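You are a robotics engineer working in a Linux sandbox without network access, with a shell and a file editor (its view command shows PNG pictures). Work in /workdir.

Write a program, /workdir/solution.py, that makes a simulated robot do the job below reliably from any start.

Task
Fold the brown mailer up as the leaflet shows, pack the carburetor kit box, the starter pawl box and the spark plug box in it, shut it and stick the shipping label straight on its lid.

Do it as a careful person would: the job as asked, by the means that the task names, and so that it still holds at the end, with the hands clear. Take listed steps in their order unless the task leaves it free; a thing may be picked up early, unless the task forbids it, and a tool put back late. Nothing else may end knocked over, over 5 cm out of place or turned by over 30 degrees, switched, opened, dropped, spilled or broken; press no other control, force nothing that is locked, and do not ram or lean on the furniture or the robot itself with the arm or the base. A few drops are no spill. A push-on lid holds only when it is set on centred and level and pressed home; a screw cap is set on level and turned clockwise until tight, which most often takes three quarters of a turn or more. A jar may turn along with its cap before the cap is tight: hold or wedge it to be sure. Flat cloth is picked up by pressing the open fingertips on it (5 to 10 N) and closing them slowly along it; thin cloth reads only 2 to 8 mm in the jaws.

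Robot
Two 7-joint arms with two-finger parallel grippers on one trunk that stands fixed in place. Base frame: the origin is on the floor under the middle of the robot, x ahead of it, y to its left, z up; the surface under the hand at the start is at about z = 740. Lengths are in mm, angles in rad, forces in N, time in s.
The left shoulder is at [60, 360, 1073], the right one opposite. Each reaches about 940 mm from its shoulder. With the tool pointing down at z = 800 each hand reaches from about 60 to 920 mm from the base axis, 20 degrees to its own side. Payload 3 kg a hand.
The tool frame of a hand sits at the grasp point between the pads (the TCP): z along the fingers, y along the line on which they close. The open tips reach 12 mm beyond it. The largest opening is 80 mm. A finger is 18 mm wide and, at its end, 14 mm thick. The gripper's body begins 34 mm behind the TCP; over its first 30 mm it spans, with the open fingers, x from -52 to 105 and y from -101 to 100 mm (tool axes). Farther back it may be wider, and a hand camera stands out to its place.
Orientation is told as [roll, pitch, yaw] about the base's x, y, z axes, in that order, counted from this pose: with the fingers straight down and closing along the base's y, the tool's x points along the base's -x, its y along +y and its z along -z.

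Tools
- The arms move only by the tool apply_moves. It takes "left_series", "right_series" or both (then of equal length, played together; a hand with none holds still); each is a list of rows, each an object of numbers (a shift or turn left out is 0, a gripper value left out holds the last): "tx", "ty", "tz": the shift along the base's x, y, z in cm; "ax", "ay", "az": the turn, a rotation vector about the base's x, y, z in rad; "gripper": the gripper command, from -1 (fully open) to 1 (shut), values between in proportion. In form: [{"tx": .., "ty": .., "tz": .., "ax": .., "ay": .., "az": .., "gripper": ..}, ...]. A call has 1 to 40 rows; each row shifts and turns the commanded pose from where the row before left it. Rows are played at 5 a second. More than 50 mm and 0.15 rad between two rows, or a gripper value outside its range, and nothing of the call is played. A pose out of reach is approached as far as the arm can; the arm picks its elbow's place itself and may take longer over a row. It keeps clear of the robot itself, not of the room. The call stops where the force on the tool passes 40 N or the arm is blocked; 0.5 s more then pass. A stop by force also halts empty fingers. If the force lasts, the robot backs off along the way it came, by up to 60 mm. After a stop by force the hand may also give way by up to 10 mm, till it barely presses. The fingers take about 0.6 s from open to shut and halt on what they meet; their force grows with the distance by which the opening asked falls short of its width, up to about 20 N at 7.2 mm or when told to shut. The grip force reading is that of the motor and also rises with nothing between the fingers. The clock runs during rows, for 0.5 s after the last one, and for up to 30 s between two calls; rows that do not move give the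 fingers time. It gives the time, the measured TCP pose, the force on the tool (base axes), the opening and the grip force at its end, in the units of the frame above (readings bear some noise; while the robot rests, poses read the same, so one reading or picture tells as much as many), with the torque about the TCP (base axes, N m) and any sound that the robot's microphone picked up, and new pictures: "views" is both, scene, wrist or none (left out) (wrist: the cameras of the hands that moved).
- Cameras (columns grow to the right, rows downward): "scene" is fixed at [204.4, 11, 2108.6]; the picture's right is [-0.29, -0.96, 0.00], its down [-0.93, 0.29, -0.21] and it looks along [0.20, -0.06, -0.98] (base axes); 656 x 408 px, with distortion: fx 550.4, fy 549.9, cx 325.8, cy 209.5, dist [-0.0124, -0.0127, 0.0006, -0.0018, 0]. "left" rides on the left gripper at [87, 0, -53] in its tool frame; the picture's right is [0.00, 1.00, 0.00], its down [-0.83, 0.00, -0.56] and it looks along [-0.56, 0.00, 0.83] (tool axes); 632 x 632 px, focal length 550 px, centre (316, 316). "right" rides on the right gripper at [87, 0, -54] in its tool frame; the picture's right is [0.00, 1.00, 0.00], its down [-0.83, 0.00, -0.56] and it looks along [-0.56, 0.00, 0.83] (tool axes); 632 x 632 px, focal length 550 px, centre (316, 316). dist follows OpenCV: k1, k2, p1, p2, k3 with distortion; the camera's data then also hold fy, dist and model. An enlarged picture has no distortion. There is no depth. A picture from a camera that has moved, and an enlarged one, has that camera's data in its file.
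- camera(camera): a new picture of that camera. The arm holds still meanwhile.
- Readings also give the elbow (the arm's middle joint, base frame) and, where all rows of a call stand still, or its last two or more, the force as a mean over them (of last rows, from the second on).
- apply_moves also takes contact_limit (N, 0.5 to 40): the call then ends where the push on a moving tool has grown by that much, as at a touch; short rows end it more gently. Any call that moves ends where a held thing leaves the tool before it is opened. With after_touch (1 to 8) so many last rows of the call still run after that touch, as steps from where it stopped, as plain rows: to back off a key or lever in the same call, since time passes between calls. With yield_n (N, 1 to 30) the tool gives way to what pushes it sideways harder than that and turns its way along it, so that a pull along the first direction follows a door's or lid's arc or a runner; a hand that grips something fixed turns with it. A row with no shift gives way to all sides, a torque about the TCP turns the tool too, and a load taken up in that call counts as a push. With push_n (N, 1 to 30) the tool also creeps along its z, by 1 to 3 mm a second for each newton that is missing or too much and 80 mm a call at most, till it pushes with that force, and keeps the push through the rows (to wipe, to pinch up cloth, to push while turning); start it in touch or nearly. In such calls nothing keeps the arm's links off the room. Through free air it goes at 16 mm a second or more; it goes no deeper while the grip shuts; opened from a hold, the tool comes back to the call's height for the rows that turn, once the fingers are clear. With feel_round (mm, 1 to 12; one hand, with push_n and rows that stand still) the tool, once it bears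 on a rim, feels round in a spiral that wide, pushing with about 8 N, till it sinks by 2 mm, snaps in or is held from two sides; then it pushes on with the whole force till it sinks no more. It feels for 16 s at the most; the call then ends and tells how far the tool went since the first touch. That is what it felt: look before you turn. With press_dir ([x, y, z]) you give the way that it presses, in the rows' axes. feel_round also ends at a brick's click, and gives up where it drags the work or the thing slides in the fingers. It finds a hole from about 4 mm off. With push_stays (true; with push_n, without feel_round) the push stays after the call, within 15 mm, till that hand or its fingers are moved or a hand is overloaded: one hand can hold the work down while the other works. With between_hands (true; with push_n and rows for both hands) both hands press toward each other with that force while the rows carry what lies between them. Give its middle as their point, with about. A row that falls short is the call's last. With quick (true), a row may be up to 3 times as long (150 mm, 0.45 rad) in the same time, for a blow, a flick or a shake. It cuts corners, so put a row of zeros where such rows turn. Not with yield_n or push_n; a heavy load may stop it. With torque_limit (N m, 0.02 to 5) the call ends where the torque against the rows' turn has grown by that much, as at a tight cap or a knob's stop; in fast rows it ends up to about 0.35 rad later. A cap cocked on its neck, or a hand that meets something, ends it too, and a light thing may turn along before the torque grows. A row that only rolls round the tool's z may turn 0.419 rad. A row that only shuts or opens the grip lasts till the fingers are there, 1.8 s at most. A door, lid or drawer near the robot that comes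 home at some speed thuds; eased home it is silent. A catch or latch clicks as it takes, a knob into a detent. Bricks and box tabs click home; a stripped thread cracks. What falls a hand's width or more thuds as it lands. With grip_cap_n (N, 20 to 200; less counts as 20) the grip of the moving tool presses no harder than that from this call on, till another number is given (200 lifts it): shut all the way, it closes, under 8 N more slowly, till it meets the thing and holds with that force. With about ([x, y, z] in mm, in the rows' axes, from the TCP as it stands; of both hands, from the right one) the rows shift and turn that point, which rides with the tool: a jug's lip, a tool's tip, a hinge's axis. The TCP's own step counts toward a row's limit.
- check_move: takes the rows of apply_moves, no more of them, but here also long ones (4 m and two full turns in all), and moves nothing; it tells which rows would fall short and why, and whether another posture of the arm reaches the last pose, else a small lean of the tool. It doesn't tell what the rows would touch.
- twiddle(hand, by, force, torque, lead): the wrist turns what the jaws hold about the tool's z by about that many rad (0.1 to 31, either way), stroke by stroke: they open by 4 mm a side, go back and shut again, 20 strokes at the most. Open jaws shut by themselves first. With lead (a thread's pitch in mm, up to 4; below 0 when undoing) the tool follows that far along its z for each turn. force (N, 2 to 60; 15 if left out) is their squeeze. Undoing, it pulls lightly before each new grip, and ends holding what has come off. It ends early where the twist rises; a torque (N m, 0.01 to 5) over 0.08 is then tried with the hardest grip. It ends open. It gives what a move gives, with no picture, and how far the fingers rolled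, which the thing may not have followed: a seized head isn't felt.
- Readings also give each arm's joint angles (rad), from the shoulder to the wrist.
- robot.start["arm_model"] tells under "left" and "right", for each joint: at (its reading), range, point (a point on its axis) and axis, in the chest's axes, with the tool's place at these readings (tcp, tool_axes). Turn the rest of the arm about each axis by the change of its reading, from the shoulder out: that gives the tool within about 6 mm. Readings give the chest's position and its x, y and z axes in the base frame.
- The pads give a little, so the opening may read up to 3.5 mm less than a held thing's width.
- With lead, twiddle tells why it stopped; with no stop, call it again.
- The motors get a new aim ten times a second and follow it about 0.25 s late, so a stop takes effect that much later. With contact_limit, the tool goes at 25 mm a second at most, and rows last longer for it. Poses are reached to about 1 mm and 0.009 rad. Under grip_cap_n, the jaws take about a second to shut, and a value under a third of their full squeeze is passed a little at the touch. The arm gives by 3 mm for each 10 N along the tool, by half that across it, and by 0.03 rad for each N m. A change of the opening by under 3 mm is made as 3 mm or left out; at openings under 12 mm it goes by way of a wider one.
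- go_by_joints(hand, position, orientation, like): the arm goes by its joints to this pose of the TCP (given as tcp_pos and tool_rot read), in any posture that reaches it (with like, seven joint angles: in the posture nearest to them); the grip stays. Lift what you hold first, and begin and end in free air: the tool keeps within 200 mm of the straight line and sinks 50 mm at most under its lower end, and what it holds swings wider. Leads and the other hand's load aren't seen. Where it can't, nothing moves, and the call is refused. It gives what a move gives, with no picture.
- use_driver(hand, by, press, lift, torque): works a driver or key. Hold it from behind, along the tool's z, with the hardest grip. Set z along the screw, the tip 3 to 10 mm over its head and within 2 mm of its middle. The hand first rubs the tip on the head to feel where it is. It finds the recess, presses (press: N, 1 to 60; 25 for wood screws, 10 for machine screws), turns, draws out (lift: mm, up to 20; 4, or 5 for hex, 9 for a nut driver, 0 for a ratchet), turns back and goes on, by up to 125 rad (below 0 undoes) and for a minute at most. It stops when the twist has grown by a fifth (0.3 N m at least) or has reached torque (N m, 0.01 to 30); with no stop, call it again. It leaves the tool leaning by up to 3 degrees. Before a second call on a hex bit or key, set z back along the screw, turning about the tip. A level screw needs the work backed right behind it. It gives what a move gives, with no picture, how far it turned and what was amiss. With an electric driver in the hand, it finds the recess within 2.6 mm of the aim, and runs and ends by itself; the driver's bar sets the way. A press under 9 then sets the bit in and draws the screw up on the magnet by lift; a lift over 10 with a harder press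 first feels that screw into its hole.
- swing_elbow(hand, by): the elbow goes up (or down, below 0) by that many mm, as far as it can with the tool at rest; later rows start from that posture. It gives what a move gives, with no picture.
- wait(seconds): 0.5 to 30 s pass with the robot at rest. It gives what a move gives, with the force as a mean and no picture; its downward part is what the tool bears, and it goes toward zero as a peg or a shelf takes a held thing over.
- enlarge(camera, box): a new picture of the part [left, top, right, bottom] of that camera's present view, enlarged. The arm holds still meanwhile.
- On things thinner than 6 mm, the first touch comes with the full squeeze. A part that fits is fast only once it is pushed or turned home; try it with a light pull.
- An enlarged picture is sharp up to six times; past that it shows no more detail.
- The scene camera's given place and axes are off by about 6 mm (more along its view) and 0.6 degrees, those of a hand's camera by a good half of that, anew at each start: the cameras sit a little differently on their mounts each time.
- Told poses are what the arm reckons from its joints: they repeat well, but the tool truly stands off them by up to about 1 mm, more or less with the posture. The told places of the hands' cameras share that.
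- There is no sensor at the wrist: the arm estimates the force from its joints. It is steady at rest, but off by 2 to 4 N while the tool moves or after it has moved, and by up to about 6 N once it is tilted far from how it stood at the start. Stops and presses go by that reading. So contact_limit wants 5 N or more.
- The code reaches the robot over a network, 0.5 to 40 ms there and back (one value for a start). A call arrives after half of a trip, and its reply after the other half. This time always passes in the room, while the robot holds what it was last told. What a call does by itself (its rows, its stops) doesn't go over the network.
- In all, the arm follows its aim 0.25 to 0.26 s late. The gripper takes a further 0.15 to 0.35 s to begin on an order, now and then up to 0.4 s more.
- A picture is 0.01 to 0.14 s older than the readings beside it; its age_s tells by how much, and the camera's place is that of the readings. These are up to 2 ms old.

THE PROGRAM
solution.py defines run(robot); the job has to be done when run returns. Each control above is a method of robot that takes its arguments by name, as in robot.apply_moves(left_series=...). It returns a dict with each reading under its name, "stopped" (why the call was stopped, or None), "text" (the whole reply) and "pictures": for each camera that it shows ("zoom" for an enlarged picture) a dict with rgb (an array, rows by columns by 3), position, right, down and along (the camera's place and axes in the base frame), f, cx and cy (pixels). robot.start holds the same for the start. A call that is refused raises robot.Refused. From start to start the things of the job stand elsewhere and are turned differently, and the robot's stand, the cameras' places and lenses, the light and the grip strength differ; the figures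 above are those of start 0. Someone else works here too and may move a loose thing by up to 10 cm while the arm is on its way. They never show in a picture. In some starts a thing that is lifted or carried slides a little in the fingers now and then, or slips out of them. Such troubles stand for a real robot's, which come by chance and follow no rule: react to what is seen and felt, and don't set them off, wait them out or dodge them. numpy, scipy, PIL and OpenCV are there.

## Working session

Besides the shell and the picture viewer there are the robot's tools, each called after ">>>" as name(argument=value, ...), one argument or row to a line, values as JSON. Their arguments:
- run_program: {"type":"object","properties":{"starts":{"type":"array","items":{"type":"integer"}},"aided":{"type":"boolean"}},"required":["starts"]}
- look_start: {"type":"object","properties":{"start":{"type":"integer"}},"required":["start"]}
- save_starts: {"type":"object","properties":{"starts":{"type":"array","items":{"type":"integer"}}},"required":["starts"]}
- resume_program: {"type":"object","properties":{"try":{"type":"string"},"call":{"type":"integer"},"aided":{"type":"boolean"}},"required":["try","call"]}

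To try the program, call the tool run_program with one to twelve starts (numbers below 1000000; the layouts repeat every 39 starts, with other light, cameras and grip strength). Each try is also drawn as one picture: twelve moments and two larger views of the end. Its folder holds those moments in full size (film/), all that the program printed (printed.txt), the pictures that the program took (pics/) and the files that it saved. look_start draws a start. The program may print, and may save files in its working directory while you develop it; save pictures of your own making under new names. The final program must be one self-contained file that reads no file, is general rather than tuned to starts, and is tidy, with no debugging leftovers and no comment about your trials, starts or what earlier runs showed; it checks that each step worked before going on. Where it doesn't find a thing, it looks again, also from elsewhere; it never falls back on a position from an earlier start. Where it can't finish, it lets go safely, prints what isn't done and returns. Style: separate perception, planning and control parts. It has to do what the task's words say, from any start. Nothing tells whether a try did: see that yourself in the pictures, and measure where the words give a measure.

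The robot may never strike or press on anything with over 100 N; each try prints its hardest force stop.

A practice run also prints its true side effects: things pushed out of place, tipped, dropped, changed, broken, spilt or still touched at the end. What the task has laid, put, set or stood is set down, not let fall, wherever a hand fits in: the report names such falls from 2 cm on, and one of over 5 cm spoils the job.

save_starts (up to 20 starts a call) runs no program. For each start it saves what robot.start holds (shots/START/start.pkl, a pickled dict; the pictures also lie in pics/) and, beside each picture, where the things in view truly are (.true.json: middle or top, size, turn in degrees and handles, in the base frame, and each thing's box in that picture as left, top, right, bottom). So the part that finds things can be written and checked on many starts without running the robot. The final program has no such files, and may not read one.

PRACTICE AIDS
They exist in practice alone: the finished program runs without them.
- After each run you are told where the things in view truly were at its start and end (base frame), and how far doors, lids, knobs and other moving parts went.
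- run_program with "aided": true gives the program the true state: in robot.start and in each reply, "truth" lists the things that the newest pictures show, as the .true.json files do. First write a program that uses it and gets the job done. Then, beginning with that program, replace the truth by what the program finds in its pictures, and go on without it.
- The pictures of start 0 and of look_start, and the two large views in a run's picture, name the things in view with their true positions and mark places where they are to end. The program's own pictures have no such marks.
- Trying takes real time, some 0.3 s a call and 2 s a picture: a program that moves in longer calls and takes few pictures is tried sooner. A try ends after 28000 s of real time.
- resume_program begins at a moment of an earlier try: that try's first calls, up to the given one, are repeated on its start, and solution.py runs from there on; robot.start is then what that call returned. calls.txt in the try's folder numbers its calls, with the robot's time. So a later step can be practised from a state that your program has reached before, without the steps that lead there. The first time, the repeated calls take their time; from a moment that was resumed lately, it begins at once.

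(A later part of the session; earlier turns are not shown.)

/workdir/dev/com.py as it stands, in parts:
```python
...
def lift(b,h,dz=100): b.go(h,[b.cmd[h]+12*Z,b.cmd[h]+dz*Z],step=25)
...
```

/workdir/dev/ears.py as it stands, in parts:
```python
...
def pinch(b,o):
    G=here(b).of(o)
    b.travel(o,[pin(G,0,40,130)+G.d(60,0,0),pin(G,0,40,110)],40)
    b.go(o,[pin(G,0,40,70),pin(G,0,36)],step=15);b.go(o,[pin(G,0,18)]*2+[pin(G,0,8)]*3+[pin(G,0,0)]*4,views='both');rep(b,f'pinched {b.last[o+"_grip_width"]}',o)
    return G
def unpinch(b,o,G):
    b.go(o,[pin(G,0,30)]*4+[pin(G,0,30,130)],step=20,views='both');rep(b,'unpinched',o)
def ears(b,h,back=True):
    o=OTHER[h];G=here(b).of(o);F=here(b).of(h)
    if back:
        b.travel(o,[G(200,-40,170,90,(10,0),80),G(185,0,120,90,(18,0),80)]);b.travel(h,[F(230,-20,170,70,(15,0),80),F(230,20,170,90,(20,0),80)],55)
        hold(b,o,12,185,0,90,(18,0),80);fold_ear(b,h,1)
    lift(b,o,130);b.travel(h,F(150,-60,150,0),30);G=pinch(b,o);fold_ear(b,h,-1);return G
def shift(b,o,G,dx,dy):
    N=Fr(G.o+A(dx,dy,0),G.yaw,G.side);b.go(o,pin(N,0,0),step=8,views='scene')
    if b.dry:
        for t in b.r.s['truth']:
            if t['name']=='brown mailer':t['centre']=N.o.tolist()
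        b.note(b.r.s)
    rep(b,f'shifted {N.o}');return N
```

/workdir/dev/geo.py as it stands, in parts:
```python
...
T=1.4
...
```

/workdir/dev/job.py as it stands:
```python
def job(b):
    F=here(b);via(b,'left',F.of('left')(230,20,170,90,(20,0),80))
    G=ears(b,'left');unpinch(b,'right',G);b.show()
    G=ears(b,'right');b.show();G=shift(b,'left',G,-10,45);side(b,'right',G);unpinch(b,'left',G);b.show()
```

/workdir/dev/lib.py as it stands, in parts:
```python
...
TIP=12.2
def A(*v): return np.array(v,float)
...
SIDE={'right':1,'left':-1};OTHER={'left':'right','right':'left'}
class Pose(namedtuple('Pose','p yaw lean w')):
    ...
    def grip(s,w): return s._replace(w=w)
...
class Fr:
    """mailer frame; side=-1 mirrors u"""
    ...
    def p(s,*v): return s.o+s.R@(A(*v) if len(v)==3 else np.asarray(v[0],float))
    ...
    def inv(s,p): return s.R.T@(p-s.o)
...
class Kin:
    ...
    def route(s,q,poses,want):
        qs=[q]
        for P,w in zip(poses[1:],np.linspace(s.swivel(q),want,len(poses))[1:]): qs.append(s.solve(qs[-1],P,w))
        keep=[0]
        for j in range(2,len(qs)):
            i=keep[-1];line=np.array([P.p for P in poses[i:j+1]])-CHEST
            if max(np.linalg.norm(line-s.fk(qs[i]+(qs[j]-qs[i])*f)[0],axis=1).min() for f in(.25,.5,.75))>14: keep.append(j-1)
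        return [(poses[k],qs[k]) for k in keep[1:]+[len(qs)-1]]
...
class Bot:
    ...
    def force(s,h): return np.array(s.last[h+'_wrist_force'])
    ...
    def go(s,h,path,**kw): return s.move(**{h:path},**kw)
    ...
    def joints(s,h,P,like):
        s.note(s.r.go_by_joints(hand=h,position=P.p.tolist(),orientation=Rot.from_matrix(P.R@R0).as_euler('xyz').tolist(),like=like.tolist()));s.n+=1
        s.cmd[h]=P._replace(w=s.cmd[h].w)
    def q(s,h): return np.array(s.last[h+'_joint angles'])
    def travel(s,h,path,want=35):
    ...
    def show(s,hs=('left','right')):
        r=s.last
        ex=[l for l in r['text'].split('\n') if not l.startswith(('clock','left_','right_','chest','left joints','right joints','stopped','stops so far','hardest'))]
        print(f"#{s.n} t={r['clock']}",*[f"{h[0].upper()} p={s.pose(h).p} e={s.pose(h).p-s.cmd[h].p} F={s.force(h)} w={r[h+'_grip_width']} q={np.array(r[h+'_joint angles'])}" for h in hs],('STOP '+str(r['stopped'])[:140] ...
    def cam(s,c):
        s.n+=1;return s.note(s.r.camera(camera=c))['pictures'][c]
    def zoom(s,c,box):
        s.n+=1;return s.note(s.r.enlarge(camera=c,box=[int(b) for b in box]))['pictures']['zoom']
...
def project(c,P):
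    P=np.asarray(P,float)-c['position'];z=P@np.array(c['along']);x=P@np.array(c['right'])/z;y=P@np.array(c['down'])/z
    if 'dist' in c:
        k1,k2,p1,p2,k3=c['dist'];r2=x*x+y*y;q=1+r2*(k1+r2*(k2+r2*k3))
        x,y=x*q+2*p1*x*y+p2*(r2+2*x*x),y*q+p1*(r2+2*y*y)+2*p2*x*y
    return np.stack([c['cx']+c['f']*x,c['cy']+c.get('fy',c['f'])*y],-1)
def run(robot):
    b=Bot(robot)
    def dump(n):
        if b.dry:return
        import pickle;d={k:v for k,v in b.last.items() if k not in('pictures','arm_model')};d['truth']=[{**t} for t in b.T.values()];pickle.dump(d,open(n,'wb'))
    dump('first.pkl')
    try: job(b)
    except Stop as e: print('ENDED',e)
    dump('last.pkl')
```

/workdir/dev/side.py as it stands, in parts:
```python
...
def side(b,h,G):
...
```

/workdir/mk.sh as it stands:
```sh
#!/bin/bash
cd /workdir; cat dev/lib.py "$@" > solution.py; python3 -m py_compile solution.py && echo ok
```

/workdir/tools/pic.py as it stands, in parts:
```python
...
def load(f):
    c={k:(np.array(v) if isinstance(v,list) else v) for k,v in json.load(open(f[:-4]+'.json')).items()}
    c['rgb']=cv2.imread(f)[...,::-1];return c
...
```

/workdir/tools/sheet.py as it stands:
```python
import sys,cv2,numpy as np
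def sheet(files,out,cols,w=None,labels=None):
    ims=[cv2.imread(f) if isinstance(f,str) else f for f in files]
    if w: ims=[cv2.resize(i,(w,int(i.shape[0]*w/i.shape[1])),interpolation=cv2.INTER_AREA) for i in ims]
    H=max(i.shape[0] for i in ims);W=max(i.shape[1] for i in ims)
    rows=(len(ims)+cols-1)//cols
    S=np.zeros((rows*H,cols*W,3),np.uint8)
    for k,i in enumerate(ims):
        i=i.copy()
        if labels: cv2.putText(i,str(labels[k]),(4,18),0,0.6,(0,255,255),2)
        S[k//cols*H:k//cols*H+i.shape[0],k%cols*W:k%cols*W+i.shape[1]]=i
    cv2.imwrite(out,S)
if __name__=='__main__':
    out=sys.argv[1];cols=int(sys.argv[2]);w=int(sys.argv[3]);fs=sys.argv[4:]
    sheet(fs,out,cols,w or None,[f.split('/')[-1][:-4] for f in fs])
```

>>> resume_program(
  try="047_start24",
  call=60,
  aided=true,
)

```text
start 24: the program crashed; ended at 299 s after 62 calls; force stops 0; side effects: none; picture: runs/050_start24/film.png
truly, at the start (base frame, mm): brown mailer middle [501.0, -9.0, 741.0], turned -89.0 degrees; carburetor kit box middle [618.0, 336.0, 748.0], turned 94.0 degrees; brown mailer inside top [505.0, -9.0, 743.0], turned -89.0 degrees; starter pawl box middle [731.0, 319.0, 748.0], turned 43.0 degrees; spark plug box middle [448.0, 355.0, 751.0], turned -173.0 degrees; shipping label middle [490.0, -388.0, 815.0], turned -67.0 degrees; brown mailer right outer wall middle [504.0, -140.0, 741.0], turned to 0.0 degrees (shut 90.0, open 0.0); brown mailer right back ear middle [596.0, -130.0, 741.0], turned to 0.0 degrees (shut 90.0, open 0.0); brown mailer right wall top middle [505.0, -176.0, 741.0], turned to 0.0 degrees (shut 90.0, open 0.0); brown mailer left inner wall middle [496.0, 193.0, 741.0], turned to 0.0 degrees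 (shut 90.0, open 0.0); brown mailer right inner wall middle [505.0, -211.0, 741.0], turned to 0.0 degrees (shut 90.0, open 0.0); brown mailer back wall middle [595.0, -7.0, 741.0], turned to -0.0 degrees (shut 90.0, open 0.0); brown mailer left wall top middle [497.0, 158.0, 741.0], turned to 0.0 degrees (shut 90.0, open 0.0); brown mailer right lid wing middle [691.0, -116.0, 741.0], turned to 0.0 degrees (shut 90.0, open 0.0); brown mailer front wall middle [407.0, -11.0, 741.0], turned to 0.0 degrees (shut 90.0, open 0.0); brown mailer left outer wall middle [498.0, 122.0, 741.0], turned to 0.0 degrees (shut 90.0, open 0.0)
truly, at the end (base frame, mm): brown mailer middle [438.0, 28.0, 742.0], turned -92.0 degrees; carburetor kit box middle [618.0, 336.0, 748.0], turned 94.0 degrees; brown mailer inside top [442.0, 28.0, 743.0], turned -92.0 degrees; starter pawl box middle [731.0, 319.0, 748.0], turned 43.0 degrees; spark plug box middle [448.0, 355.0, 751.0], turned -173.0 degrees; shipping label middle [490.0, -388.0, 815.0], turned -67.0 degrees; brown mailer right front ear middle [367.0, -92.0, 772.0], turned to -6.5 degrees (shut 90.0, open 0.0); brown mailer left inner wall middle [445.0, 230.0, 741.0], turned to 0.1 degrees (shut 90.0, open 0.0); brown mailer left wall top middle [444.0, 195.0, 742.0], turned to -0.1 degrees (shut 90.0, open 0.0); brown mailer left back ear middle [489.0, 123.0, 781.0], turned to 87.2 degrees (shut 90.0, open 0.0); brown mailer left front ear middle [405.0, 125.0, 775.0], turned to 89.6 degrees (shut 90.0, open 0.0); brown mailer left outer wall middle [443.0, 159.0, 742.0], turned to 0.0 degrees (shut 90.0, open 0.0); brown mailer left lid wing middle [570.0, 135.0, 845.0], turned to 0.0 degrees (shut 90.0, open 0.0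); brown mailer right back ear middle [483.0, -69.0, 781.0], turned to 88.7 degrees (shut 90.0, open 0.0); brown mailer right wall top middle [433.0, -138.0, 742.0], turned to -0.1 degrees (shut 90.0, open 0.0); brown mailer right outer wall middle [434.0, -103.0, 742.0], turned to 0.0 degrees (shut 90.0, open 0.0)
truly, parts that move: brown mailer right outer wall turns from 90 (shut) to 0 (open) degrees: 0 at the start, 0 to 0.1 on the way, 0 at the end; brown mailer right back ear turns from 90 (shut) to 0 (open) degrees: 0 at the start, -1.1 to 149.9 on the way, 88.7 at the end; brown mailer right wall top turns from 90 (shut) to 0 (open) degrees: 0 at the start, -0.1 to 0 on the way, -0.1 at the end; brown mailer left inner wall turns from 90 (shut) to 0 (open) degrees: 0 at the start, 0 to 0.1 on the way, 0.1 at the end; brown mailer right inner wall turns from 90 (shut) to 0 (open) degrees: 0 at the start, 0 to 0.2 on the way, 0.1 at the end; brown mailer back wall turns from 90 (shut) to 0 (open) degrees: -0 at the start, -0 to 84.6 on the way, 67.8 at the end; brown mailer left wall top turns from 90 (shut) to 0 (open) degrees: 0 at the start, -0.1 to 0 on the way, -0.1 at the end; brown mailer right lid wing turns from 90 (shut) to 0 (open) degrees: 0 at the start, 0 to 0 on the way, 0 at the end
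 Rbe=-1 Rfe=-6 back=68 front=85 | [438.0, 28.0, 742.0] -92.0 t0 lF=[-0.2  0.3  0.3]
#39 unpinched: Lbe=87 Lfe=90 Rfe=-6 front=85 | [438.0, 28.0, 741.0] -92.0 t0 rF=[ 0.3 -0.4 -1.6]
#39 t=248.8 L p=[408.3 159.7 896.6] e=[-0.4 -0.2 -0.6] F=[ 0.6 -0.3  0.5] w=0.0 q=[-1.3  0.4  1.8  2.7 -0.6  0.6  1. ] R p=[363.1 -39.7 881.9] e=[ 0.4 -0.4  0.3] F=[-0.4 -0.3 -1.6] w=29.8 q=[-0.9  0.6  1.4  2.6 -1.3  0.4  0.1] 
hold [-0.8  1.1 11.9] [-0.8  1.1 12. ]
#52 right back ear (0, 15, 30, 45): Lbe=87 Lfe=90 Rbe=40 Rfe=-6 | [438.0, 28.0, 742.0] -92.0 t0 rF=[ 1.8  0.2 -1.3]
#53 right back ear (60, 75, 90): Lbe=87 Lfe=90 Rbe=90 Rfe=-6 back=83 front=85 | [438.0, 28.0, 742.0] -92.0 t0 rF=[1.1 0.2 0.3]
#54 right back ear (105, 120, 135, 150): Lbe=87 Lfe=90 Rbe=150 back=68 front=85 lid=-22 | [438.0, 28.0, 741.0] -92.0 t0 rF=[-0.3 -1.8 -0.1]
#57 free: Lbe=87 Lfe=90 Rbe=89 front=85 lid=-22 | [438.0, 28.0, 742.0] -92.0 t0 rF=[-0.4  0.1 -0.1]
Traceback (most recent call last):
  File "solution.py", line 151, in run
    try: job(b)
         ~~~^^^
  File "solution.py", line 288, in job
    G=ears(b,'right');b.show();G=shift(b,'left',G,-10,45);side(b,'right',G);unpinch(b,'left',G);b.show()
  File "solution.py", line 257, in ears
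    lift(b,o,130);b.travel(h,F(150,-60,150,0),30);G=pinch(b,o);fold_ear(b,h,-1);return G
                                                    ~~~~~^^^^^
  File "solution.py", line 247, in pinch
    b.travel(o,[pin(G,0,40,130)+G.d(60,0,0),pin(G,0,40,110)],40)
    ~~~~~~~~^^^^^^^^^^^^^^^^^^^^^^^^^^^^^^^^^^^^^^^^^^^^^^^^^^^^
  File "solution.py", line 118, in travel
    for P,q in s.arm[h].route(s.q(h),poses,want): s.joints(h,P,q)
                                                  ~~~~~~~~^^^^^^^
  File "solution.py", line 109, in joints
    s.note(s.r.go_by_joints(hand=h,position=P.p.tolist(),orientation=Rot.from_matrix(P.R@R0).as_euler('xyz').tolist(),like=like.tolist()));s.n+=1
           ~~~~~~~~~~~~~~~~^^^^^^^^^^^^^^^^^^^^^^^^^^^^^^^^^^^^^^^^^^^^^^^^^^^^^^^^^^^^^^^^^^^^^^^^^^^^^^^^^^^^^^^^^^^^^^^^^^^^^^^^^^^^^^
Refused: it found no way there; nothing moved
```

```bash
cd /workdir; tail -7 runs/050_start24/calls.txt; python3 - <<'E'
s=open('dev/lib.py').read()
s=s.replace("        for P,q in s.arm[h].route(s.q(h),poses,want): s.joints(h,P,q)\n","""        for P,q in s.arm[h].route(s.q(h),poses,want):
            try: s.joints(h,P,q)
            except s.r.Refused: print('   refused',h,P.p,q,s.cmd[OTHER[h]].p);s.go(h,P)
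""")
s=s.replace("    except Stop as e: print('ENDED',e)","    except Stop as e: print('ENDED',e)\n    except Exception as e:\n        import traceback;print(traceback.format_exc()[-700:],'Error')")
open('dev/lib.py','w').write(s)
s=open('dev/ears.py').read()
s=s.replace("lift(b,o,130);b.travel(h,F(150,-60,150,0),30);G=pinch(b,o);","lift(b,o,130);b.travel(h,F(220,-60,150,0),30);G=pinch(b,o);")
open('dev/ears.py','w').write(s)
open('dev/job.py','w').write('''def job(b):
    G=ears(b,'right',False);b.show();G=shift(b,'left',G,-10,45);side(b,'right',G);unpinch(b,'left',G);b.show()
''')
E
./mk.sh dev/com.py dev/ears.py dev/side.py dev/job.py
```

```text
115 288.9 s wait
116 291.4 s apply_moves
117 292.8 s apply_moves
118 294.5 s apply_moves
119 296.0 s apply_moves
120 297.5 s go_by_joints
121 298.6 s apply_moves
ok
```

>>> resume_program(
  try="050_start24",
  call=118,
  aided=true,
)

```text
start 24: the program ran to its end; ended at 360 s after 29 calls; force stops 1, the hardest at 40 N; side effects: po box front is still touched; po box right side is still touched; po box right inner is still touched; picture: runs/051_start24/film.png
truly, at the start (base frame, mm): brown mailer middle [501.0, -9.0, 741.0], turned -89.0 degrees; carburetor kit box middle [618.0, 336.0, 748.0], turned 94.0 degrees; brown mailer inside top [505.0, -9.0, 743.0], turned -89.0 degrees; starter pawl box middle [731.0, 319.0, 748.0], turned 43.0 degrees; spark plug box middle [448.0, 355.0, 751.0], turned -173.0 degrees; shipping label middle [490.0, -388.0, 815.0], turned -67.0 degrees; brown mailer right outer wall middle [504.0, -140.0, 741.0], turned to 0.0 degrees (shut 90.0, open 0.0); brown mailer right back ear middle [596.0, -130.0, 741.0], turned to 0.0 degrees (shut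 90.0, open 0.0); brown mailer right wall top middle [505.0, -176.0, 741.0], turned to 0.0 degrees (shut 90.0, open 0.0); brown mailer left inner wall middle [496.0, 193.0, 741.0], turned to 0.0 degrees (shut 90.0, open 0.0); brown mailer right inner wall middle [505.0, -211.0, 741.0], turned to 0.0 degrees (shut 90.0, open 0.0); brown mailer back wall middle [595.0, -7.0, 741.0], turned to -0.0 degrees (shut 90.0, open 0.0); brown mailer left wall top middle [497.0, 158.0, 741.0], turned to 0.0 degrees (shut 90.0, open 0.0); brown mailer right lid wing middle [691.0, -116.0, 741.0], turned to 0.0 degrees (shut 90.0, open 0.0); brown mailer front wall middle [407.0, -11.0, 741.0], turned to 0.0 degrees (shut 90.0, open 0.0); brown mailer left outer wall middle [498.0, 122.0, 741.0], turned to 0.0 degrees (shut 90.0, open 0.0)
truly, at the end (base frame, mm): brown mailer middle [430.0, 75.0, 742.0], turned -91.0 degrees; carburetor kit box middle [618.0, 336.0, 748.0], turned 94.0 degrees; brown mailer inside top [434.0, 75.0, 743.0], turned -91.0 degrees; starter pawl box middle [731.0, 319.0, 748.0], turned 43.0 degrees; spark plug box middle [448.0, 355.0, 751.0], turned -173.0 degrees; shipping label middle [490.0, -388.0, 815.0], turned -67.0 degrees; brown mailer right inner wall middle [428.0, 8.0, 798.0], turned to 101.7 degrees (shut 90.0, open 0.0); brown mailer right wall top middle [428.0, -22.0, 810.0], turned to 15.1 degrees (shut 90.0, open 0.0); brown mailer right outer wall middle [428.0, -23.0, 774.0], turned to 90.9 degrees (shut 90.0, open 0.0); brown mailer left front ear middle [394.0, 171.0, 775.0], turned to 89.4 degrees (shut 90.0, open 0.0); brown mailer right front ear middle [391.0, -16.0, 775.0], turned to 97.6 degrees (shut 90.0, open 0.0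); brown mailer right back ear middle [476.0, -20.0, 781.0], turned to 92.3 degrees (shut 90.0, open 0.0); brown mailer front wall middle [365.0, 76.0, 774.0], turned to 84.9 degrees (shut 90.0, open 0.0); brown mailer left outer wall middle [432.0, 206.0, 742.0], turned to 0.6 degrees (shut 90.0, open 0.0); brown mailer back wall middle [503.0, 73.0, 772.0], turned to 68.1 degrees (shut 90.0, open 0.0); brown mailer left back ear middle [479.0, 170.0, 781.0], turned to 87.1 degrees (shut 90.0, open 0.0)
truly, parts that move: brown mailer right outer wall turns from 90 (shut) to 0 (open) degrees: 0 at the start, 0 to 91.9 on the way, 90.9 at the end; brown mailer right back ear turns from 90 (shut) to 0 (open) degrees: 0 at the start, -1.1 to 149.9 on the way, 92.3 at the end; brown mailer right wall top turns from 90 (shut) to 0 (open) degrees: 0 at the start, -0.1 to 44.7 on the way, 15.1 at the end; brown mailer left inner wall turns from 90 (shut) to 0 (open) degrees: 0 at the start, 0 to 0.2 on the way, 0.2 at the end; brown mailer right inner wall turns from 90 (shut) to 0 (open) degrees: 0 at the start, 0 to 101.7 on the way, 101.7 at the end; brown mailer back wall turns from 90 (shut) to 0 (open) degrees: -0 at the start, -0 to 84.6 on the way, 68.1 at the end; brown mailer left wall top turns from 90 (shut) to 0 (open) degrees: 0 at the start, -0.1 to 0.8 on the way, 0.8 at the end; brown mailer right lid wing turns from 90 (shut) to 0 (open) degrees: 0 at the start, 0 to 0 on the way, 0 at the end
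#9 pinched 2.9: Lbe=87 Lfe=90 Rfe=-6 back=68 front=85 | [439.0, 29.0, 742.0] -91.0 t0 lF=[-2.   1.2  0.5]
#12 right front ear (0, 15, 30, 45): Lbe=87 Lfe=90 Rbe=89 Rfe=47 front=85 | [442.0, 32.0, 742.0] -89.0 t0 rF=[-0.4 -3.5  1.2]
#13 right front ear (60, 75, 90): Lbe=87 Lfe=90 Rbe=89 Rfe=101 front=85 | [440.0, 30.0, 742.0] -91.0 t0 rF=[ 0.9 -0.4 -0.4]
#14 right front ear (105, 120, 135, 150): Lbe=87 Lfe=90 Rbe=89 Rfe=150 back=68 front=85 | [439.0, 30.0, 742.0] -91.0 t0 rF=[ 1.2  0.  -0.7]
#17 free: Lbe=87 Lfe=90 Rbe=89 Rfe=89 back=68 front=85 | [439.0, 30.0, 742.0] -91.0 t0 rF=[-0.3 -0.6 -0.8]
#17 t=336.1 L p=[374.4 100.2 787.5] e=[-0.2  0.4 -0.1] F=[ 0.5 -2.1 -0.2] w=2.9 q=[-0.7  0.8  1.   2.6 -1.7  0.4  0.2] R p=[ 402.6 -101.5  897.3] e=[-0.3 -0.3  0.1] F=[-0.6  0.3 -0.8] w=0.0 q=[-1.1  0.3  1.6  2.6 -0.5  0.6  1. ] 
#18 shifted [428.  73. 740.]: Lbe=87 Lfe=90 Rbe=89 Rfe=89 back=68 front=84 | [429.0, 75.0, 742.0] -91.0 t0
#21 rolled [[420.0, -145.0, 806.0]]: Lbe=87 Lfe=89 Louter=11 Ltop=1 Rfe=89 back=68 front=85 | [428.0, 77.0, 762.0] -92.0 t11 lF=[-1.9  1.1  0.5]
#23 touch: Lbe=87 Lfe=89 Louter=11 Ltop=1 Router=1 back=68 front=85 | [429.0, 78.0, 761.0] -92.0 t11 rF=[4.5 0.5 0. ]
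#24 lowered: Lbe=87 Lfe=89 Louter=1 Ltop=1 Rfe=89 Rinner=9 Router=19 Rtop=10 front=85 | [428.0, 74.0, 742.0] -92.0 t0 rF=[ 1.7  0.5 -2.1]
#25 (45, 25, 16, 20, 36): Lbe=87 Lfe=89 Louter=1 Ltop=1 Rbe=89 Rfe=89 Rinner=10 Router=46 Rtop=11 front=85 | [428.0, 74.0, 742.0] -92.0 t0 rF=[ 2.  -0.6  0.2]
#26 (90, 55, 22, 5, 36): Lbe=87 Lfe=89 Louter=1 Ltop=1 Rbe=98 Rfe=110 Rinner=13 Router=92 Rtop=34 front=84 | [429.0, 76.0, 742.0] -91.0 t0 rF=[ 4.   0.1 -0.6]
#27 (91, 88, 22, 0, 58): Lbe=87 Lfe=89 Louter=1 Ltop=1 Rbe=96 Rfe=90 Rinner=44 Router=90 Rtop=45 front=85 | [429.0, 75.0, 742.0] -91.0 t0 rF=[-0.3 -0.7  2.5]
#28 (91, 135, 22, 0, 42): Lbe=87 Lfe=89 Louter=1 Rbe=94 Rfe=108 Rinner=98 Router=92 Rtop=18 back=68 front=85 | [429.0, 74.0, 741.0] -91.0 t0 rF=[ 0.1 -4.  35. ]
#29 t=359.9 R p=[426.8  -6.  807.3] e=[ 1.9 10.9 25.1] F=[-5.4 -6.2 15.5] w=37.7 q=[-0.1  0.6  0.8  2.3 -0.8  0.5  1.3] STOP stopped in row 2 (right hand): the force on the tool passed its limit at 40 N (the readings are from after the stop); the commanded pose is 
ENDED stopped in row 2 (right hand): the force on the tool passed its limit at 40 N (the readings are from after the stop); the commanded pose is now the measured one
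```

```bash
cd /workdir && for r in 045 046 047 048 049 050 051; do d=$(ls -d runs/${r}_*); echo $d $(stat -c %y $d/solution.py $d/first.pkl $d/last.pkl $d/film.png 2>/dev/null| cut -c12-19) $(tail -1 $d/calls.txt) $(ls $d/pics | grep -c png); done; stat -c '%y %n' solution.py runs/051_start24/pics/*.png | cut -c12-19,36- | head -30; python3 tools/sheet.py v/a.png 4 400 $(ls runs/051_start24/pics/*_right.png | tail -4) $(ls runs/051_start24/pics/*_scene.png | tail -4)
```

```text
runs/045_start24 22:46:08 22:46:10 22:53:39 00:00:00 73 162.6 s camera 25
runs/046_start24 22:57:45 22:57:47 23:02:58 00:00:00 59 125.5 s apply_moves 39
runs/047_start24 23:06:03 23:06:05 23:13:19 00:00:00 60 155.9 s camera 29
runs/048_start24 23:19:05 23:25:15 23:35:06 00:00:00 107 290.9 s apply_moves 33
runs/049_start24 23:39:57 23:40:00 23:52:02 00:00:00 107 282.7 s apply_moves 31
runs/050_start24 23:58:04 23:58:06 00:00:00 121 298.6 s apply_moves 29
runs/051_start24 00:13:40 00:25:25 00:34:44 00:00:00 147 359.9 s apply_moves 28
00:13:10 solution.py
00:00:00 runs/051_start24/pics/164_left.png
00:00:00 runs/051_start24/pics/164_scene.png
00:00:00 runs/051_start24/pics/167_right.png
00:00:00 runs/051_start24/pics/167_scene.png
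00:00:00 runs/051_start24/pics/168_right.png
00:00:00 runs/051_start24/pics/168_scene.png
00:00:00 runs/051_start24/pics/169_right.png
00:00:00 runs/051_start24/pics/169_scene.png
00:00:00 runs/051_start24/pics/172_right.png
00:00:00 runs/051_start24/pics/172_scene.png
00:00:00 runs/051_start24/pics/173_scene.png
00:00:00 runs/051_start24/pics/176_left.png
00:00:00 runs/051_start24/pics/176_scene.png
00:00:00 runs/051_start24/pics/178_right.png
00:00:00 runs/051_start24/pics/178_scene.png
00:00:00 runs/051_start24/pics/179_left.png
00:00:00 runs/051_start24/pics/179_right.png
00:00:00 runs/051_start24/pics/179_scene.png
00:00:00 runs/051_start24/pics/180_right.png
00:00:00 runs/051_start24/pics/180_scene.png
00:00:00 runs/051_start24/pics/181_right.png
00:00:00 runs/051_start24/pics/181_scene.png
00:00:00 runs/051_start24/pics/182_right.png
00:00:00 runs/051_start24/pics/182_scene.png
00:00:00 runs/051_start24/pics/183_right.png
00:00:00 runs/051_start24/pics/183_scene.png
00:00:00 runs/051_start24/pics/184_right.png
00:00:00 runs/051_start24/pics/184_scene.png
```

View /workdir/v/a.png

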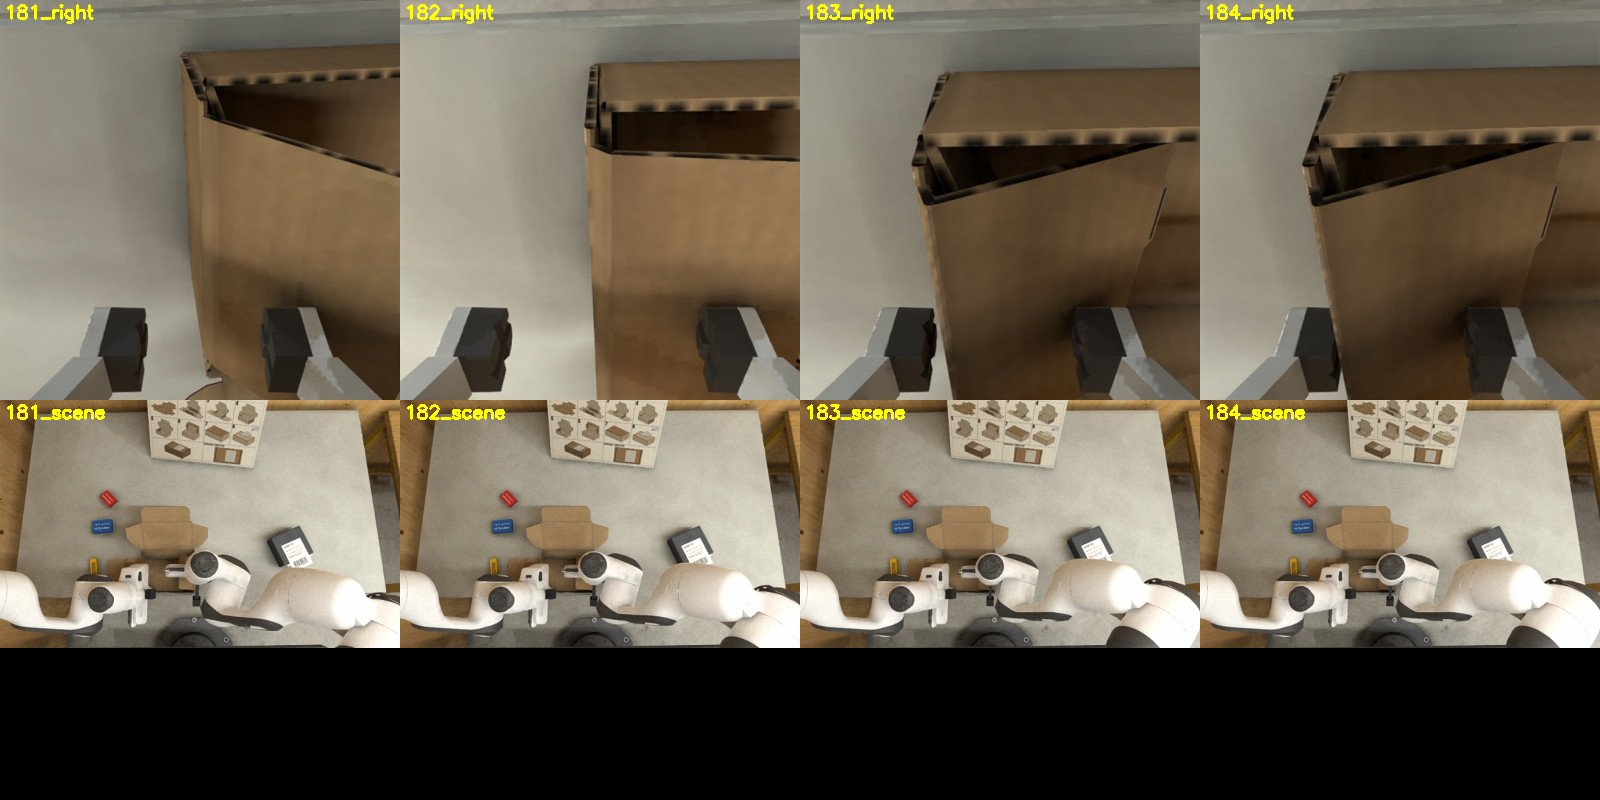

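```bash
cd /workdir && for d in runs/*; do echo $(basename $d) $(stat -c %y $d/solution.py $d/last.pkl 2>/dev/null| cut -c12-19) $(tail -1 $d/calls.txt | cut -d' ' -f1,2); done | paste - - - | column -t | head -20; nproc
```

```text
2bash: column: command not found
tail: cannot open 'runs/002_start1/calls.txt' for reading: No such file or directory
```

```bash
cd /workdir && for d in runs/*; do echo $(basename $d) $(stat -c %y $d/solution.py $d/last.pkl 2>/dev/null| cut -c12-19) $(tail -1 $d/calls.txt 2>/dev/null| cut -d' ' -f1,2); done | paste - - - | head -20
```

```text
002_start1	004_start4 15:26:58 8 2.7	005_start4 15:29:36 11 21.8
006_start24 15:32:57 8 11.5	007_start24 15:35:21 29 20.5	008_start24 15:40:03 12 12.0
009_start24 15:49:55 6 7.3	010_start24 15:53:42 59 33.4	011_start24 16:05:12 50 107.6
012_start24 16:17:45 153 147.1	013_start24 16:39:10 22 27.0	014_start24 16:43:48 40 52.8
015_start24 16:50:03 126 126.5	016_start24 17:07:02 22 27.7	017_start24 17:20:58 73 172.1
018_start24 17:38:41 80 306.9	019_start24 18:03:24 73 240.0	020_start24 18:29:49 73 228.0
021_start24 18:57:55 19 24.8	022_start24 19:01:35 4 10.3	023_start24 19:05:14 36 41.7
024_start24 19:11:47 6 11.1	025_start24 19:15:10 51 70.9	026_start24 19:31:44 25 62.2
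027_start24 19:40:24 10 21.3	028_start24 19:45:11 83 206.2	029_start24 20:06:12 230 537.0
030_start24 20:42:58 16 25.0	031_start24 20:47:38 15 21.8	032_start24 20:51:32 4 6.3
033_start24 20:52:44 53 64.2	034_start24 20:57:27 38 50.2	035_start24 21:05:11 38 52.7
036_start24 21:13:25 11 18.6	037_start24 21:16:48 26 37.9	038_start24 21:33:16 19 40.9
039_start24 21:40:25 20 42.1	040_start24 21:47:27 35 81.8	041_start24 21:53:44 28 66.7
042_start24 22:14:15 22:24:45 68 155.4	043_start24 22:31:16 22:32:53 42 93.3	044_start24 22:37:08 22:43:14 68 158.6
045_start24 22:46:08 22:53:39 73 162.6	046_start24 22:57:45 23:02:58 59 125.5	047_start24 23:06:03 23:13:19 60 155.9
048_start24 23:19:05 23:35:06 107 290.9	049_start24 23:39:57 23:52:02 107 282.7	050_start24 23:58:04 121 298.6
051_start24 00:13:40 00:34:44 147 359.9		
```

```bash
cd /workdir && python3 -c "
import json
for n in(24,4):
  d=json.load(open(f'shots/{n}/pics/000_scene.true.json'))
  for t in d['things']:
    if 'label' in t['name'] or 'inside' in t['name'] or 'pawl' in t['name']: print(t)
print([k for k in d if k!='things'])
import numpy as np
for n in range(39):
  d=json.load(open(f'shots/{n}/pics/000_scene.true.json'));T={t['name']:t for t in d['things']}
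  m=T.get('brown mailer');l=T.get('shipping label')
  print(n,m and (m['centre'][:2],m['yaw']),l and (l['centre'][:2],l['yaw']),end=' | ' if n%2==0 else '\n')
" | sed 's/\.0//g'; python3 tools/sheet.py v/a.png 2 640 runs/004_start4/pics/008_zoom.png shots/24/pics/000_right.png
```

```text
{'name': 'brown mailer inside', 'top': [505, -9, 743], 'size': [152, 96], 'yaw': -89}
{'name': 'starter pawl box', 'centre': [731, 319, 748], 'size': [60, 42, 17], 'yaw': 43, 'tilt': 0, 'foot_top_z': [740, 757], 'box': [162, 148, 193, 178]}
{'name': 'shipping label', 'centre': [490, -388, 815], 'size': [76, 100, 0], 'yaw': -67, 'tilt': 0, 'foot_top_z': [814, 816], 'box': [461, 227, 513, 282]}
{'name': 'brown mailer inside', 'top': [531, -18, 743], 'size': [152, 96], 'yaw': -82}
{'name': 'starter pawl box', 'centre': [795, 413, 748], 'size': [60, 42, 17], 'yaw': 101, 'tilt': 0, 'foot_top_z': [740, 757], 'box': [179, 136, 201, 153]}
{'name': 'shipping label', 'centre': [649, -320, 815], 'size': [76, 100, 0], 'yaw': -79, 'tilt': 0, 'foot_top_z': [814, 816], 'box': [432, 181, 463, 219]}
{'name': 'label feeder', 'centre': [681, -314, 777], 'size': [120, 118, 75], 'yaw': -79, 'tilt': 0, 'foot_top_z': [740, 815], 'box': [419, 167, 468, 217]}
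['time_s']
0 ([442, -40], -110) ([479, -344], -121) | 1 ([687, -22], 62) ([741, -347], -76)
2 ([526, -13], -68) ([689, -279], -122) | 3 ([554, -52], -67) ([758, -356], -105)
4 ([527, -19], -82) ([649, -320], -79) | 5 ([611, -67], 170) ([519, -459], -116)
6 ([579, -132], -13) ([572, -432], -82) | 7 ([558, 72], -112) ([675, -340], -69)
8 ([558, -87], -73) ([575, -408], -117) | 9 ([519, -101], -123) ([504, -519], -97)
10 ([557, -47], -100) ([505, -364], -82) | 11 ([588, -44], -125) ([580, -378], -113)
12 ([460, -23], -148) ([482, -497], -120) | 13 ([557, -17], -91) ([652, -371], -95)
14 ([474, -78], -84) ([474, -442], -66) | 15 ([524, -38], -119) ([742, -396], -94)
16 ([519, 3], -112) ([636, -370], -89) | 17 ([450, 6], -80) ([591, -351], -88)
18 ([537, -107], -37) ([615, -408], -76) | 19 ([637, 59], -178) ([668, -390], -90)
20 ([434, 145], -105) ([601, -200], -107) | 21 ([423, -77], -65) ([496, -531], -56)
22 ([530, -169], 38) ([544, -431], -115) | 23 ([491, 164], -129) ([683, -301], -75)
24 ([501, -9], -89) ([490, -388], -67) | 25 ([660, -82], 132) ([755, -392], -86)
26 ([639, -15], 161) ([663, -467], -68) | 27 ([517, 25], -79) ([605, -290], -98)
28 ([409, -90], -58) ([642, -314], -65) | 29 ([511, -1], -73) ([747, -375], -95)
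30 ([447, 84], -118) ([554, -380], -101) | 31 ([376, 17], -116) ([618, -330], -63)
32 ([478, -109], -91) ([465, -416], -90) | 33 ([414, 19], -86) ([610, -288], -103)
34 ([599, -60], -6) ([750, -348], -66) | 35 ([560, -1], -102) ([783, -345], -95)
36 ([578, -88], -140) ([485, -378], -84) | 37 ([569, 15], -71) ([569, -423], -99)
38 ([481, -133], -74) ([591, -481], -76) | 
```

View /workdir/v/a.png

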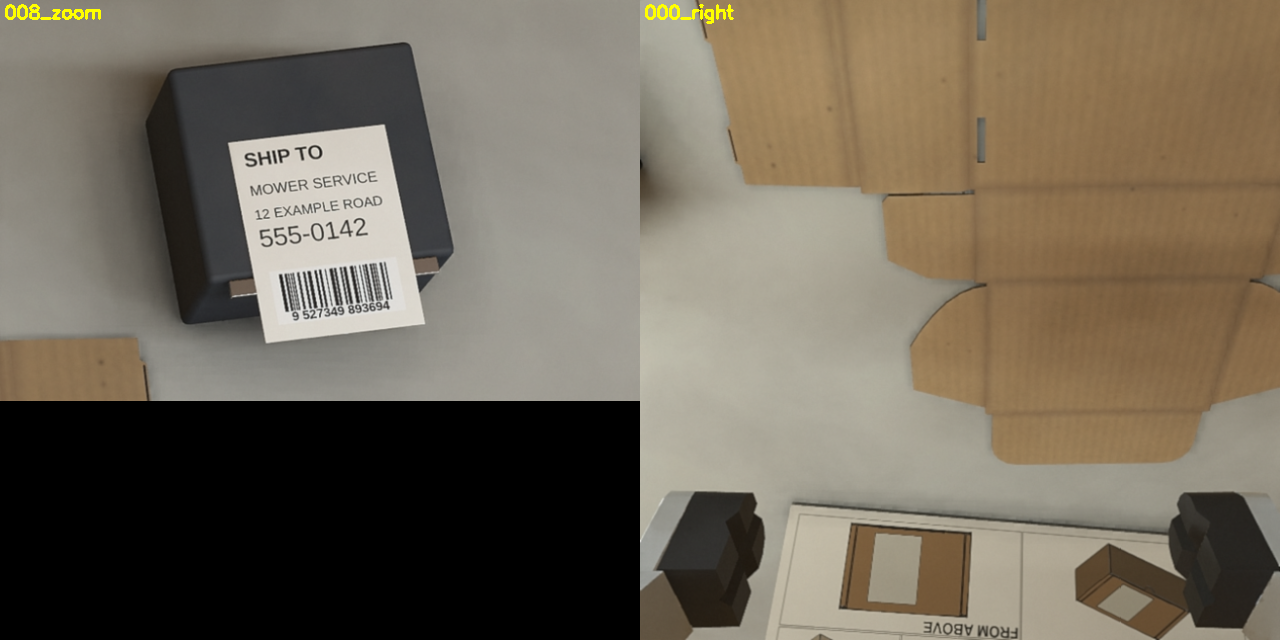

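```bash
cd /workdir && cat > dev/label.py <<'E'
def begin(b):
    for h in SIDE:
        P=Pose(A(520,-330*SIDE[h],1000),SIDE[h]*45,A(0,0),80)
        az=np.arctan2(30,460);b.joints(h,P,A(az-.9,.6,1.2,2.3,-.8,.8,0))
def nip(F,v,z,w,lam=55,u=0):
    """the lower pad's tip at v, z"""
    return F(u,v,z,90,(0,-lam),w,(0,-w/2,TIP))
def take_label(b):
    t=b.T['shipping label'];L=Fr(t['centre'],t['yaw'],1,815);h='right'
    b.travel(h,[nip(L,-30,110,22,30),nip(L,-70,30,22)],45)
    b.go(h,[nip(L,-66,0,22),nip(L,-60,-12,22)],step=12);b.go(h,[nip(L,-50,-13,22),nip(L,-39,-13,22)],step=6,views='wrist')
    b.go(h,nip(L,-41,-4,22),step=4);b.go(h,[b.cmd[h].grip(0)]*4,views='wrist');b.show([h])
    b.go(h,[nip(L,-36,20,0),nip(L,-30,50,0),nip(L,-25,80,0),nip(L,-25,120,0)],step=10,views='wrist');b.show([h]);print(b.T['shipping label'],b.T.get('label feeder'))
    return L
def job(b):
    begin(b);t=b.T['shipping label'];L=Fr(t['centre'],t['yaw'],1,815)
    C=L(-215,-10,105,-90,(-25,0),0);C=Pose(L.p(-190,10,50),L.yaw+180,L.d(-25,0,0)[:2],0)
    L=take_label(b)
    b.cam('scene');c=b.last['pictures']['scene'] if not b.dry else None
    if c:p=project(c,L.p(0,0,90));b.zoom('scene',[p[0]-55,p[1]-45,p[0]+55,p[1]+45])
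    b.travel('left',Pose(A(480,-20,900),-100,A(0,25),0),30);b.cam('left')
    h='right'
    for v,z in((-5,80),(-5,65),(-5,50),(-8,30),(-8,14)):
        b.go(h,nip(L,v,z,0),step=8,views='wrist');b.cam('left');t=b.T['shipping label'];print(v,z,L.inv(A(*t['centre'])),t['yaw'],t['tilt'],t['foot_top_z'],b.force(h))
    b.go(h,[nip(L,-8,14,16)]*4+[nip(L,-30,16,16),nip(L,-60,30,16)],step=5,views='wrist');b.cam('left');t=b.T['shipping label'];print(L.inv(A(*t['centre'])),t['yaw'],t['tilt'],t['foot_top_z'],b.force(h))
E
./mk.sh dev/com.py dev/label.py; cat > tools/all.sh <<'E'
#!/bin/bash
cd /workdir; for n in "$@"; do echo $n; done | xargs -P2 -I{} sh -c 'python3 dev/dry.py {} -v 2>&1 | grep -E "DRY|POST|Error" | head -3 | cut -c1-170 | sed "s/^/{}: /"'
E
chmod +x tools/all.sh; time tools/all.sh 0 2 9 14 20 21 24 32 35 7 13 17
```

```text
ok
0:    DRY call 5: {'right j4': (0.06, 0)}
0:    DRY call 6: {'right j4': (0.07, 0), 'right body table': (-3.1, 4), 'right f-/feeder': (2.4, 4)}
0:    DRY call 7: {'right j4': (0.14, 0), 'right body table': (-4.1, 3), 'right f-/feeder': (-13.0, 3)}
2:    DRY call 6: {'right body table': (-3.1, 4), 'right f-/feeder': (2.4, 4)}
2:    DRY call 7: {'right body table': (-4.1, 3), 'right f-/feeder': (-13.0, 3)}
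2:    DRY call 8: {'right body table': (-1.1, 0), 'right f-/feeder': (-10.0, 0)}
9:    DRY call 6: {'right j5': (0.04, 0)}
9:    DRY call 7: {'right j5': (-0.06, 0)}
9:    POSTURE right 76 [-2.4  1.3  1.1  2.8 -2.9  0.5 -0.3]
14:    POSTURE right 60 [-2.2  1.1  1.   2.6 -2.6 -0.1 -0.8]
14:    DRY call 8: {'right body table': (-3.1, 4), 'right f-/feeder': (2.4, 4)}
14:    DRY call 9: {'right body table': (-4.1, 3), 'right f-/feeder': (-13.0, 3)}
20:    DRY call 7: {'right body table': (-3.1, 4), 'right f-/feeder': (2.4, 4)}
20:    DRY call 8: {'right body table': (-4.1, 3), 'right f-/feeder': (-13.0, 3)}
20:    DRY call 9: {'right body table': (-1.1, 0), 'right f-/feeder': (-10.0, 0)}
21:    POSTURE right 56 [-2.3  1.   1.2  2.7  0.   0.2 -3.4]
21:    DRY call 7: {'right body table': (-3.1, 4), 'right f-/feeder': (2.4, 4)}
21:    DRY call 8: {'right body table': (-4.1, 3), 'right f-/feeder': (-13.0, 3)}
24:    DRY call 7: {'right j5': (0.15, 0)}
24:    POSTURE right 70 [-2.2  1.3  1.   2.7 -2.7  0.2 -0.8]
24:    DRY call 8: {'right j5': (0.06, 4), 'right body table': (-3.1, 4), 'right f-/feeder': (2.4, 4)}
32:    DRY call 5: {'right j4': (0.1, 0)}
32:    DRY call 6: {'right j5': (0.01, 0)}
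32:    DRY call 7: {'right j5': (-0.26, 0)}
35:    DRY call 7: {'right body table': (-3.1, 4), 'right f-/feeder': (2.4, 4), 'right j5': (0.14, 4)}
35:    DRY call 8: {'right j5': (0.15, 0), 'right body table': (-4.1, 3), 'right f-/feeder': (-13.0, 3)}
35:    DRY call 9: {'right body table': (-1.1, 0), 'right f-/feeder': (-10.0, 0)}
7:    DRY call 5: {'right j5': (0.11, 0)}
7:    POSTURE right 66 [-1.5  1.3  1.2  2.3 -2.7  0.3 -0.3]
7:    DRY call 6: {'right j5': (0.03, 4), 'right body table': (-3.1, 4), 'right f-/feeder': (2.4, 4)}
13:    DRY call 5: {'right j5': (0.06, 0)}
13:    POSTURE right 57 [-1.5  1.1  1.2  2.6 -2.8  0.8  0.3]
13:    DRY call 6: {'right j5': (0.0, 2), 'right reach': (-0.04, 4), 'right body table': (-3.1, 4), 'right f-/feeder': (2.4, 4)}
17:    DRY call 6: {'right j5': (-0.05, 0)}
17:    POSTURE right 66 [-1.7  1.2  1.2  2.7 -2.9  0.8  0.1]
17:    DRY call 7: {'right reach': (-0.16, 4), 'right j5': (0.0, 0), 'right body table': (-3.1, 4), 'right f-/feeder': (2.4, 4)}
real	0m10.045s
user	0m18.062s
sys	0m0.736s
```

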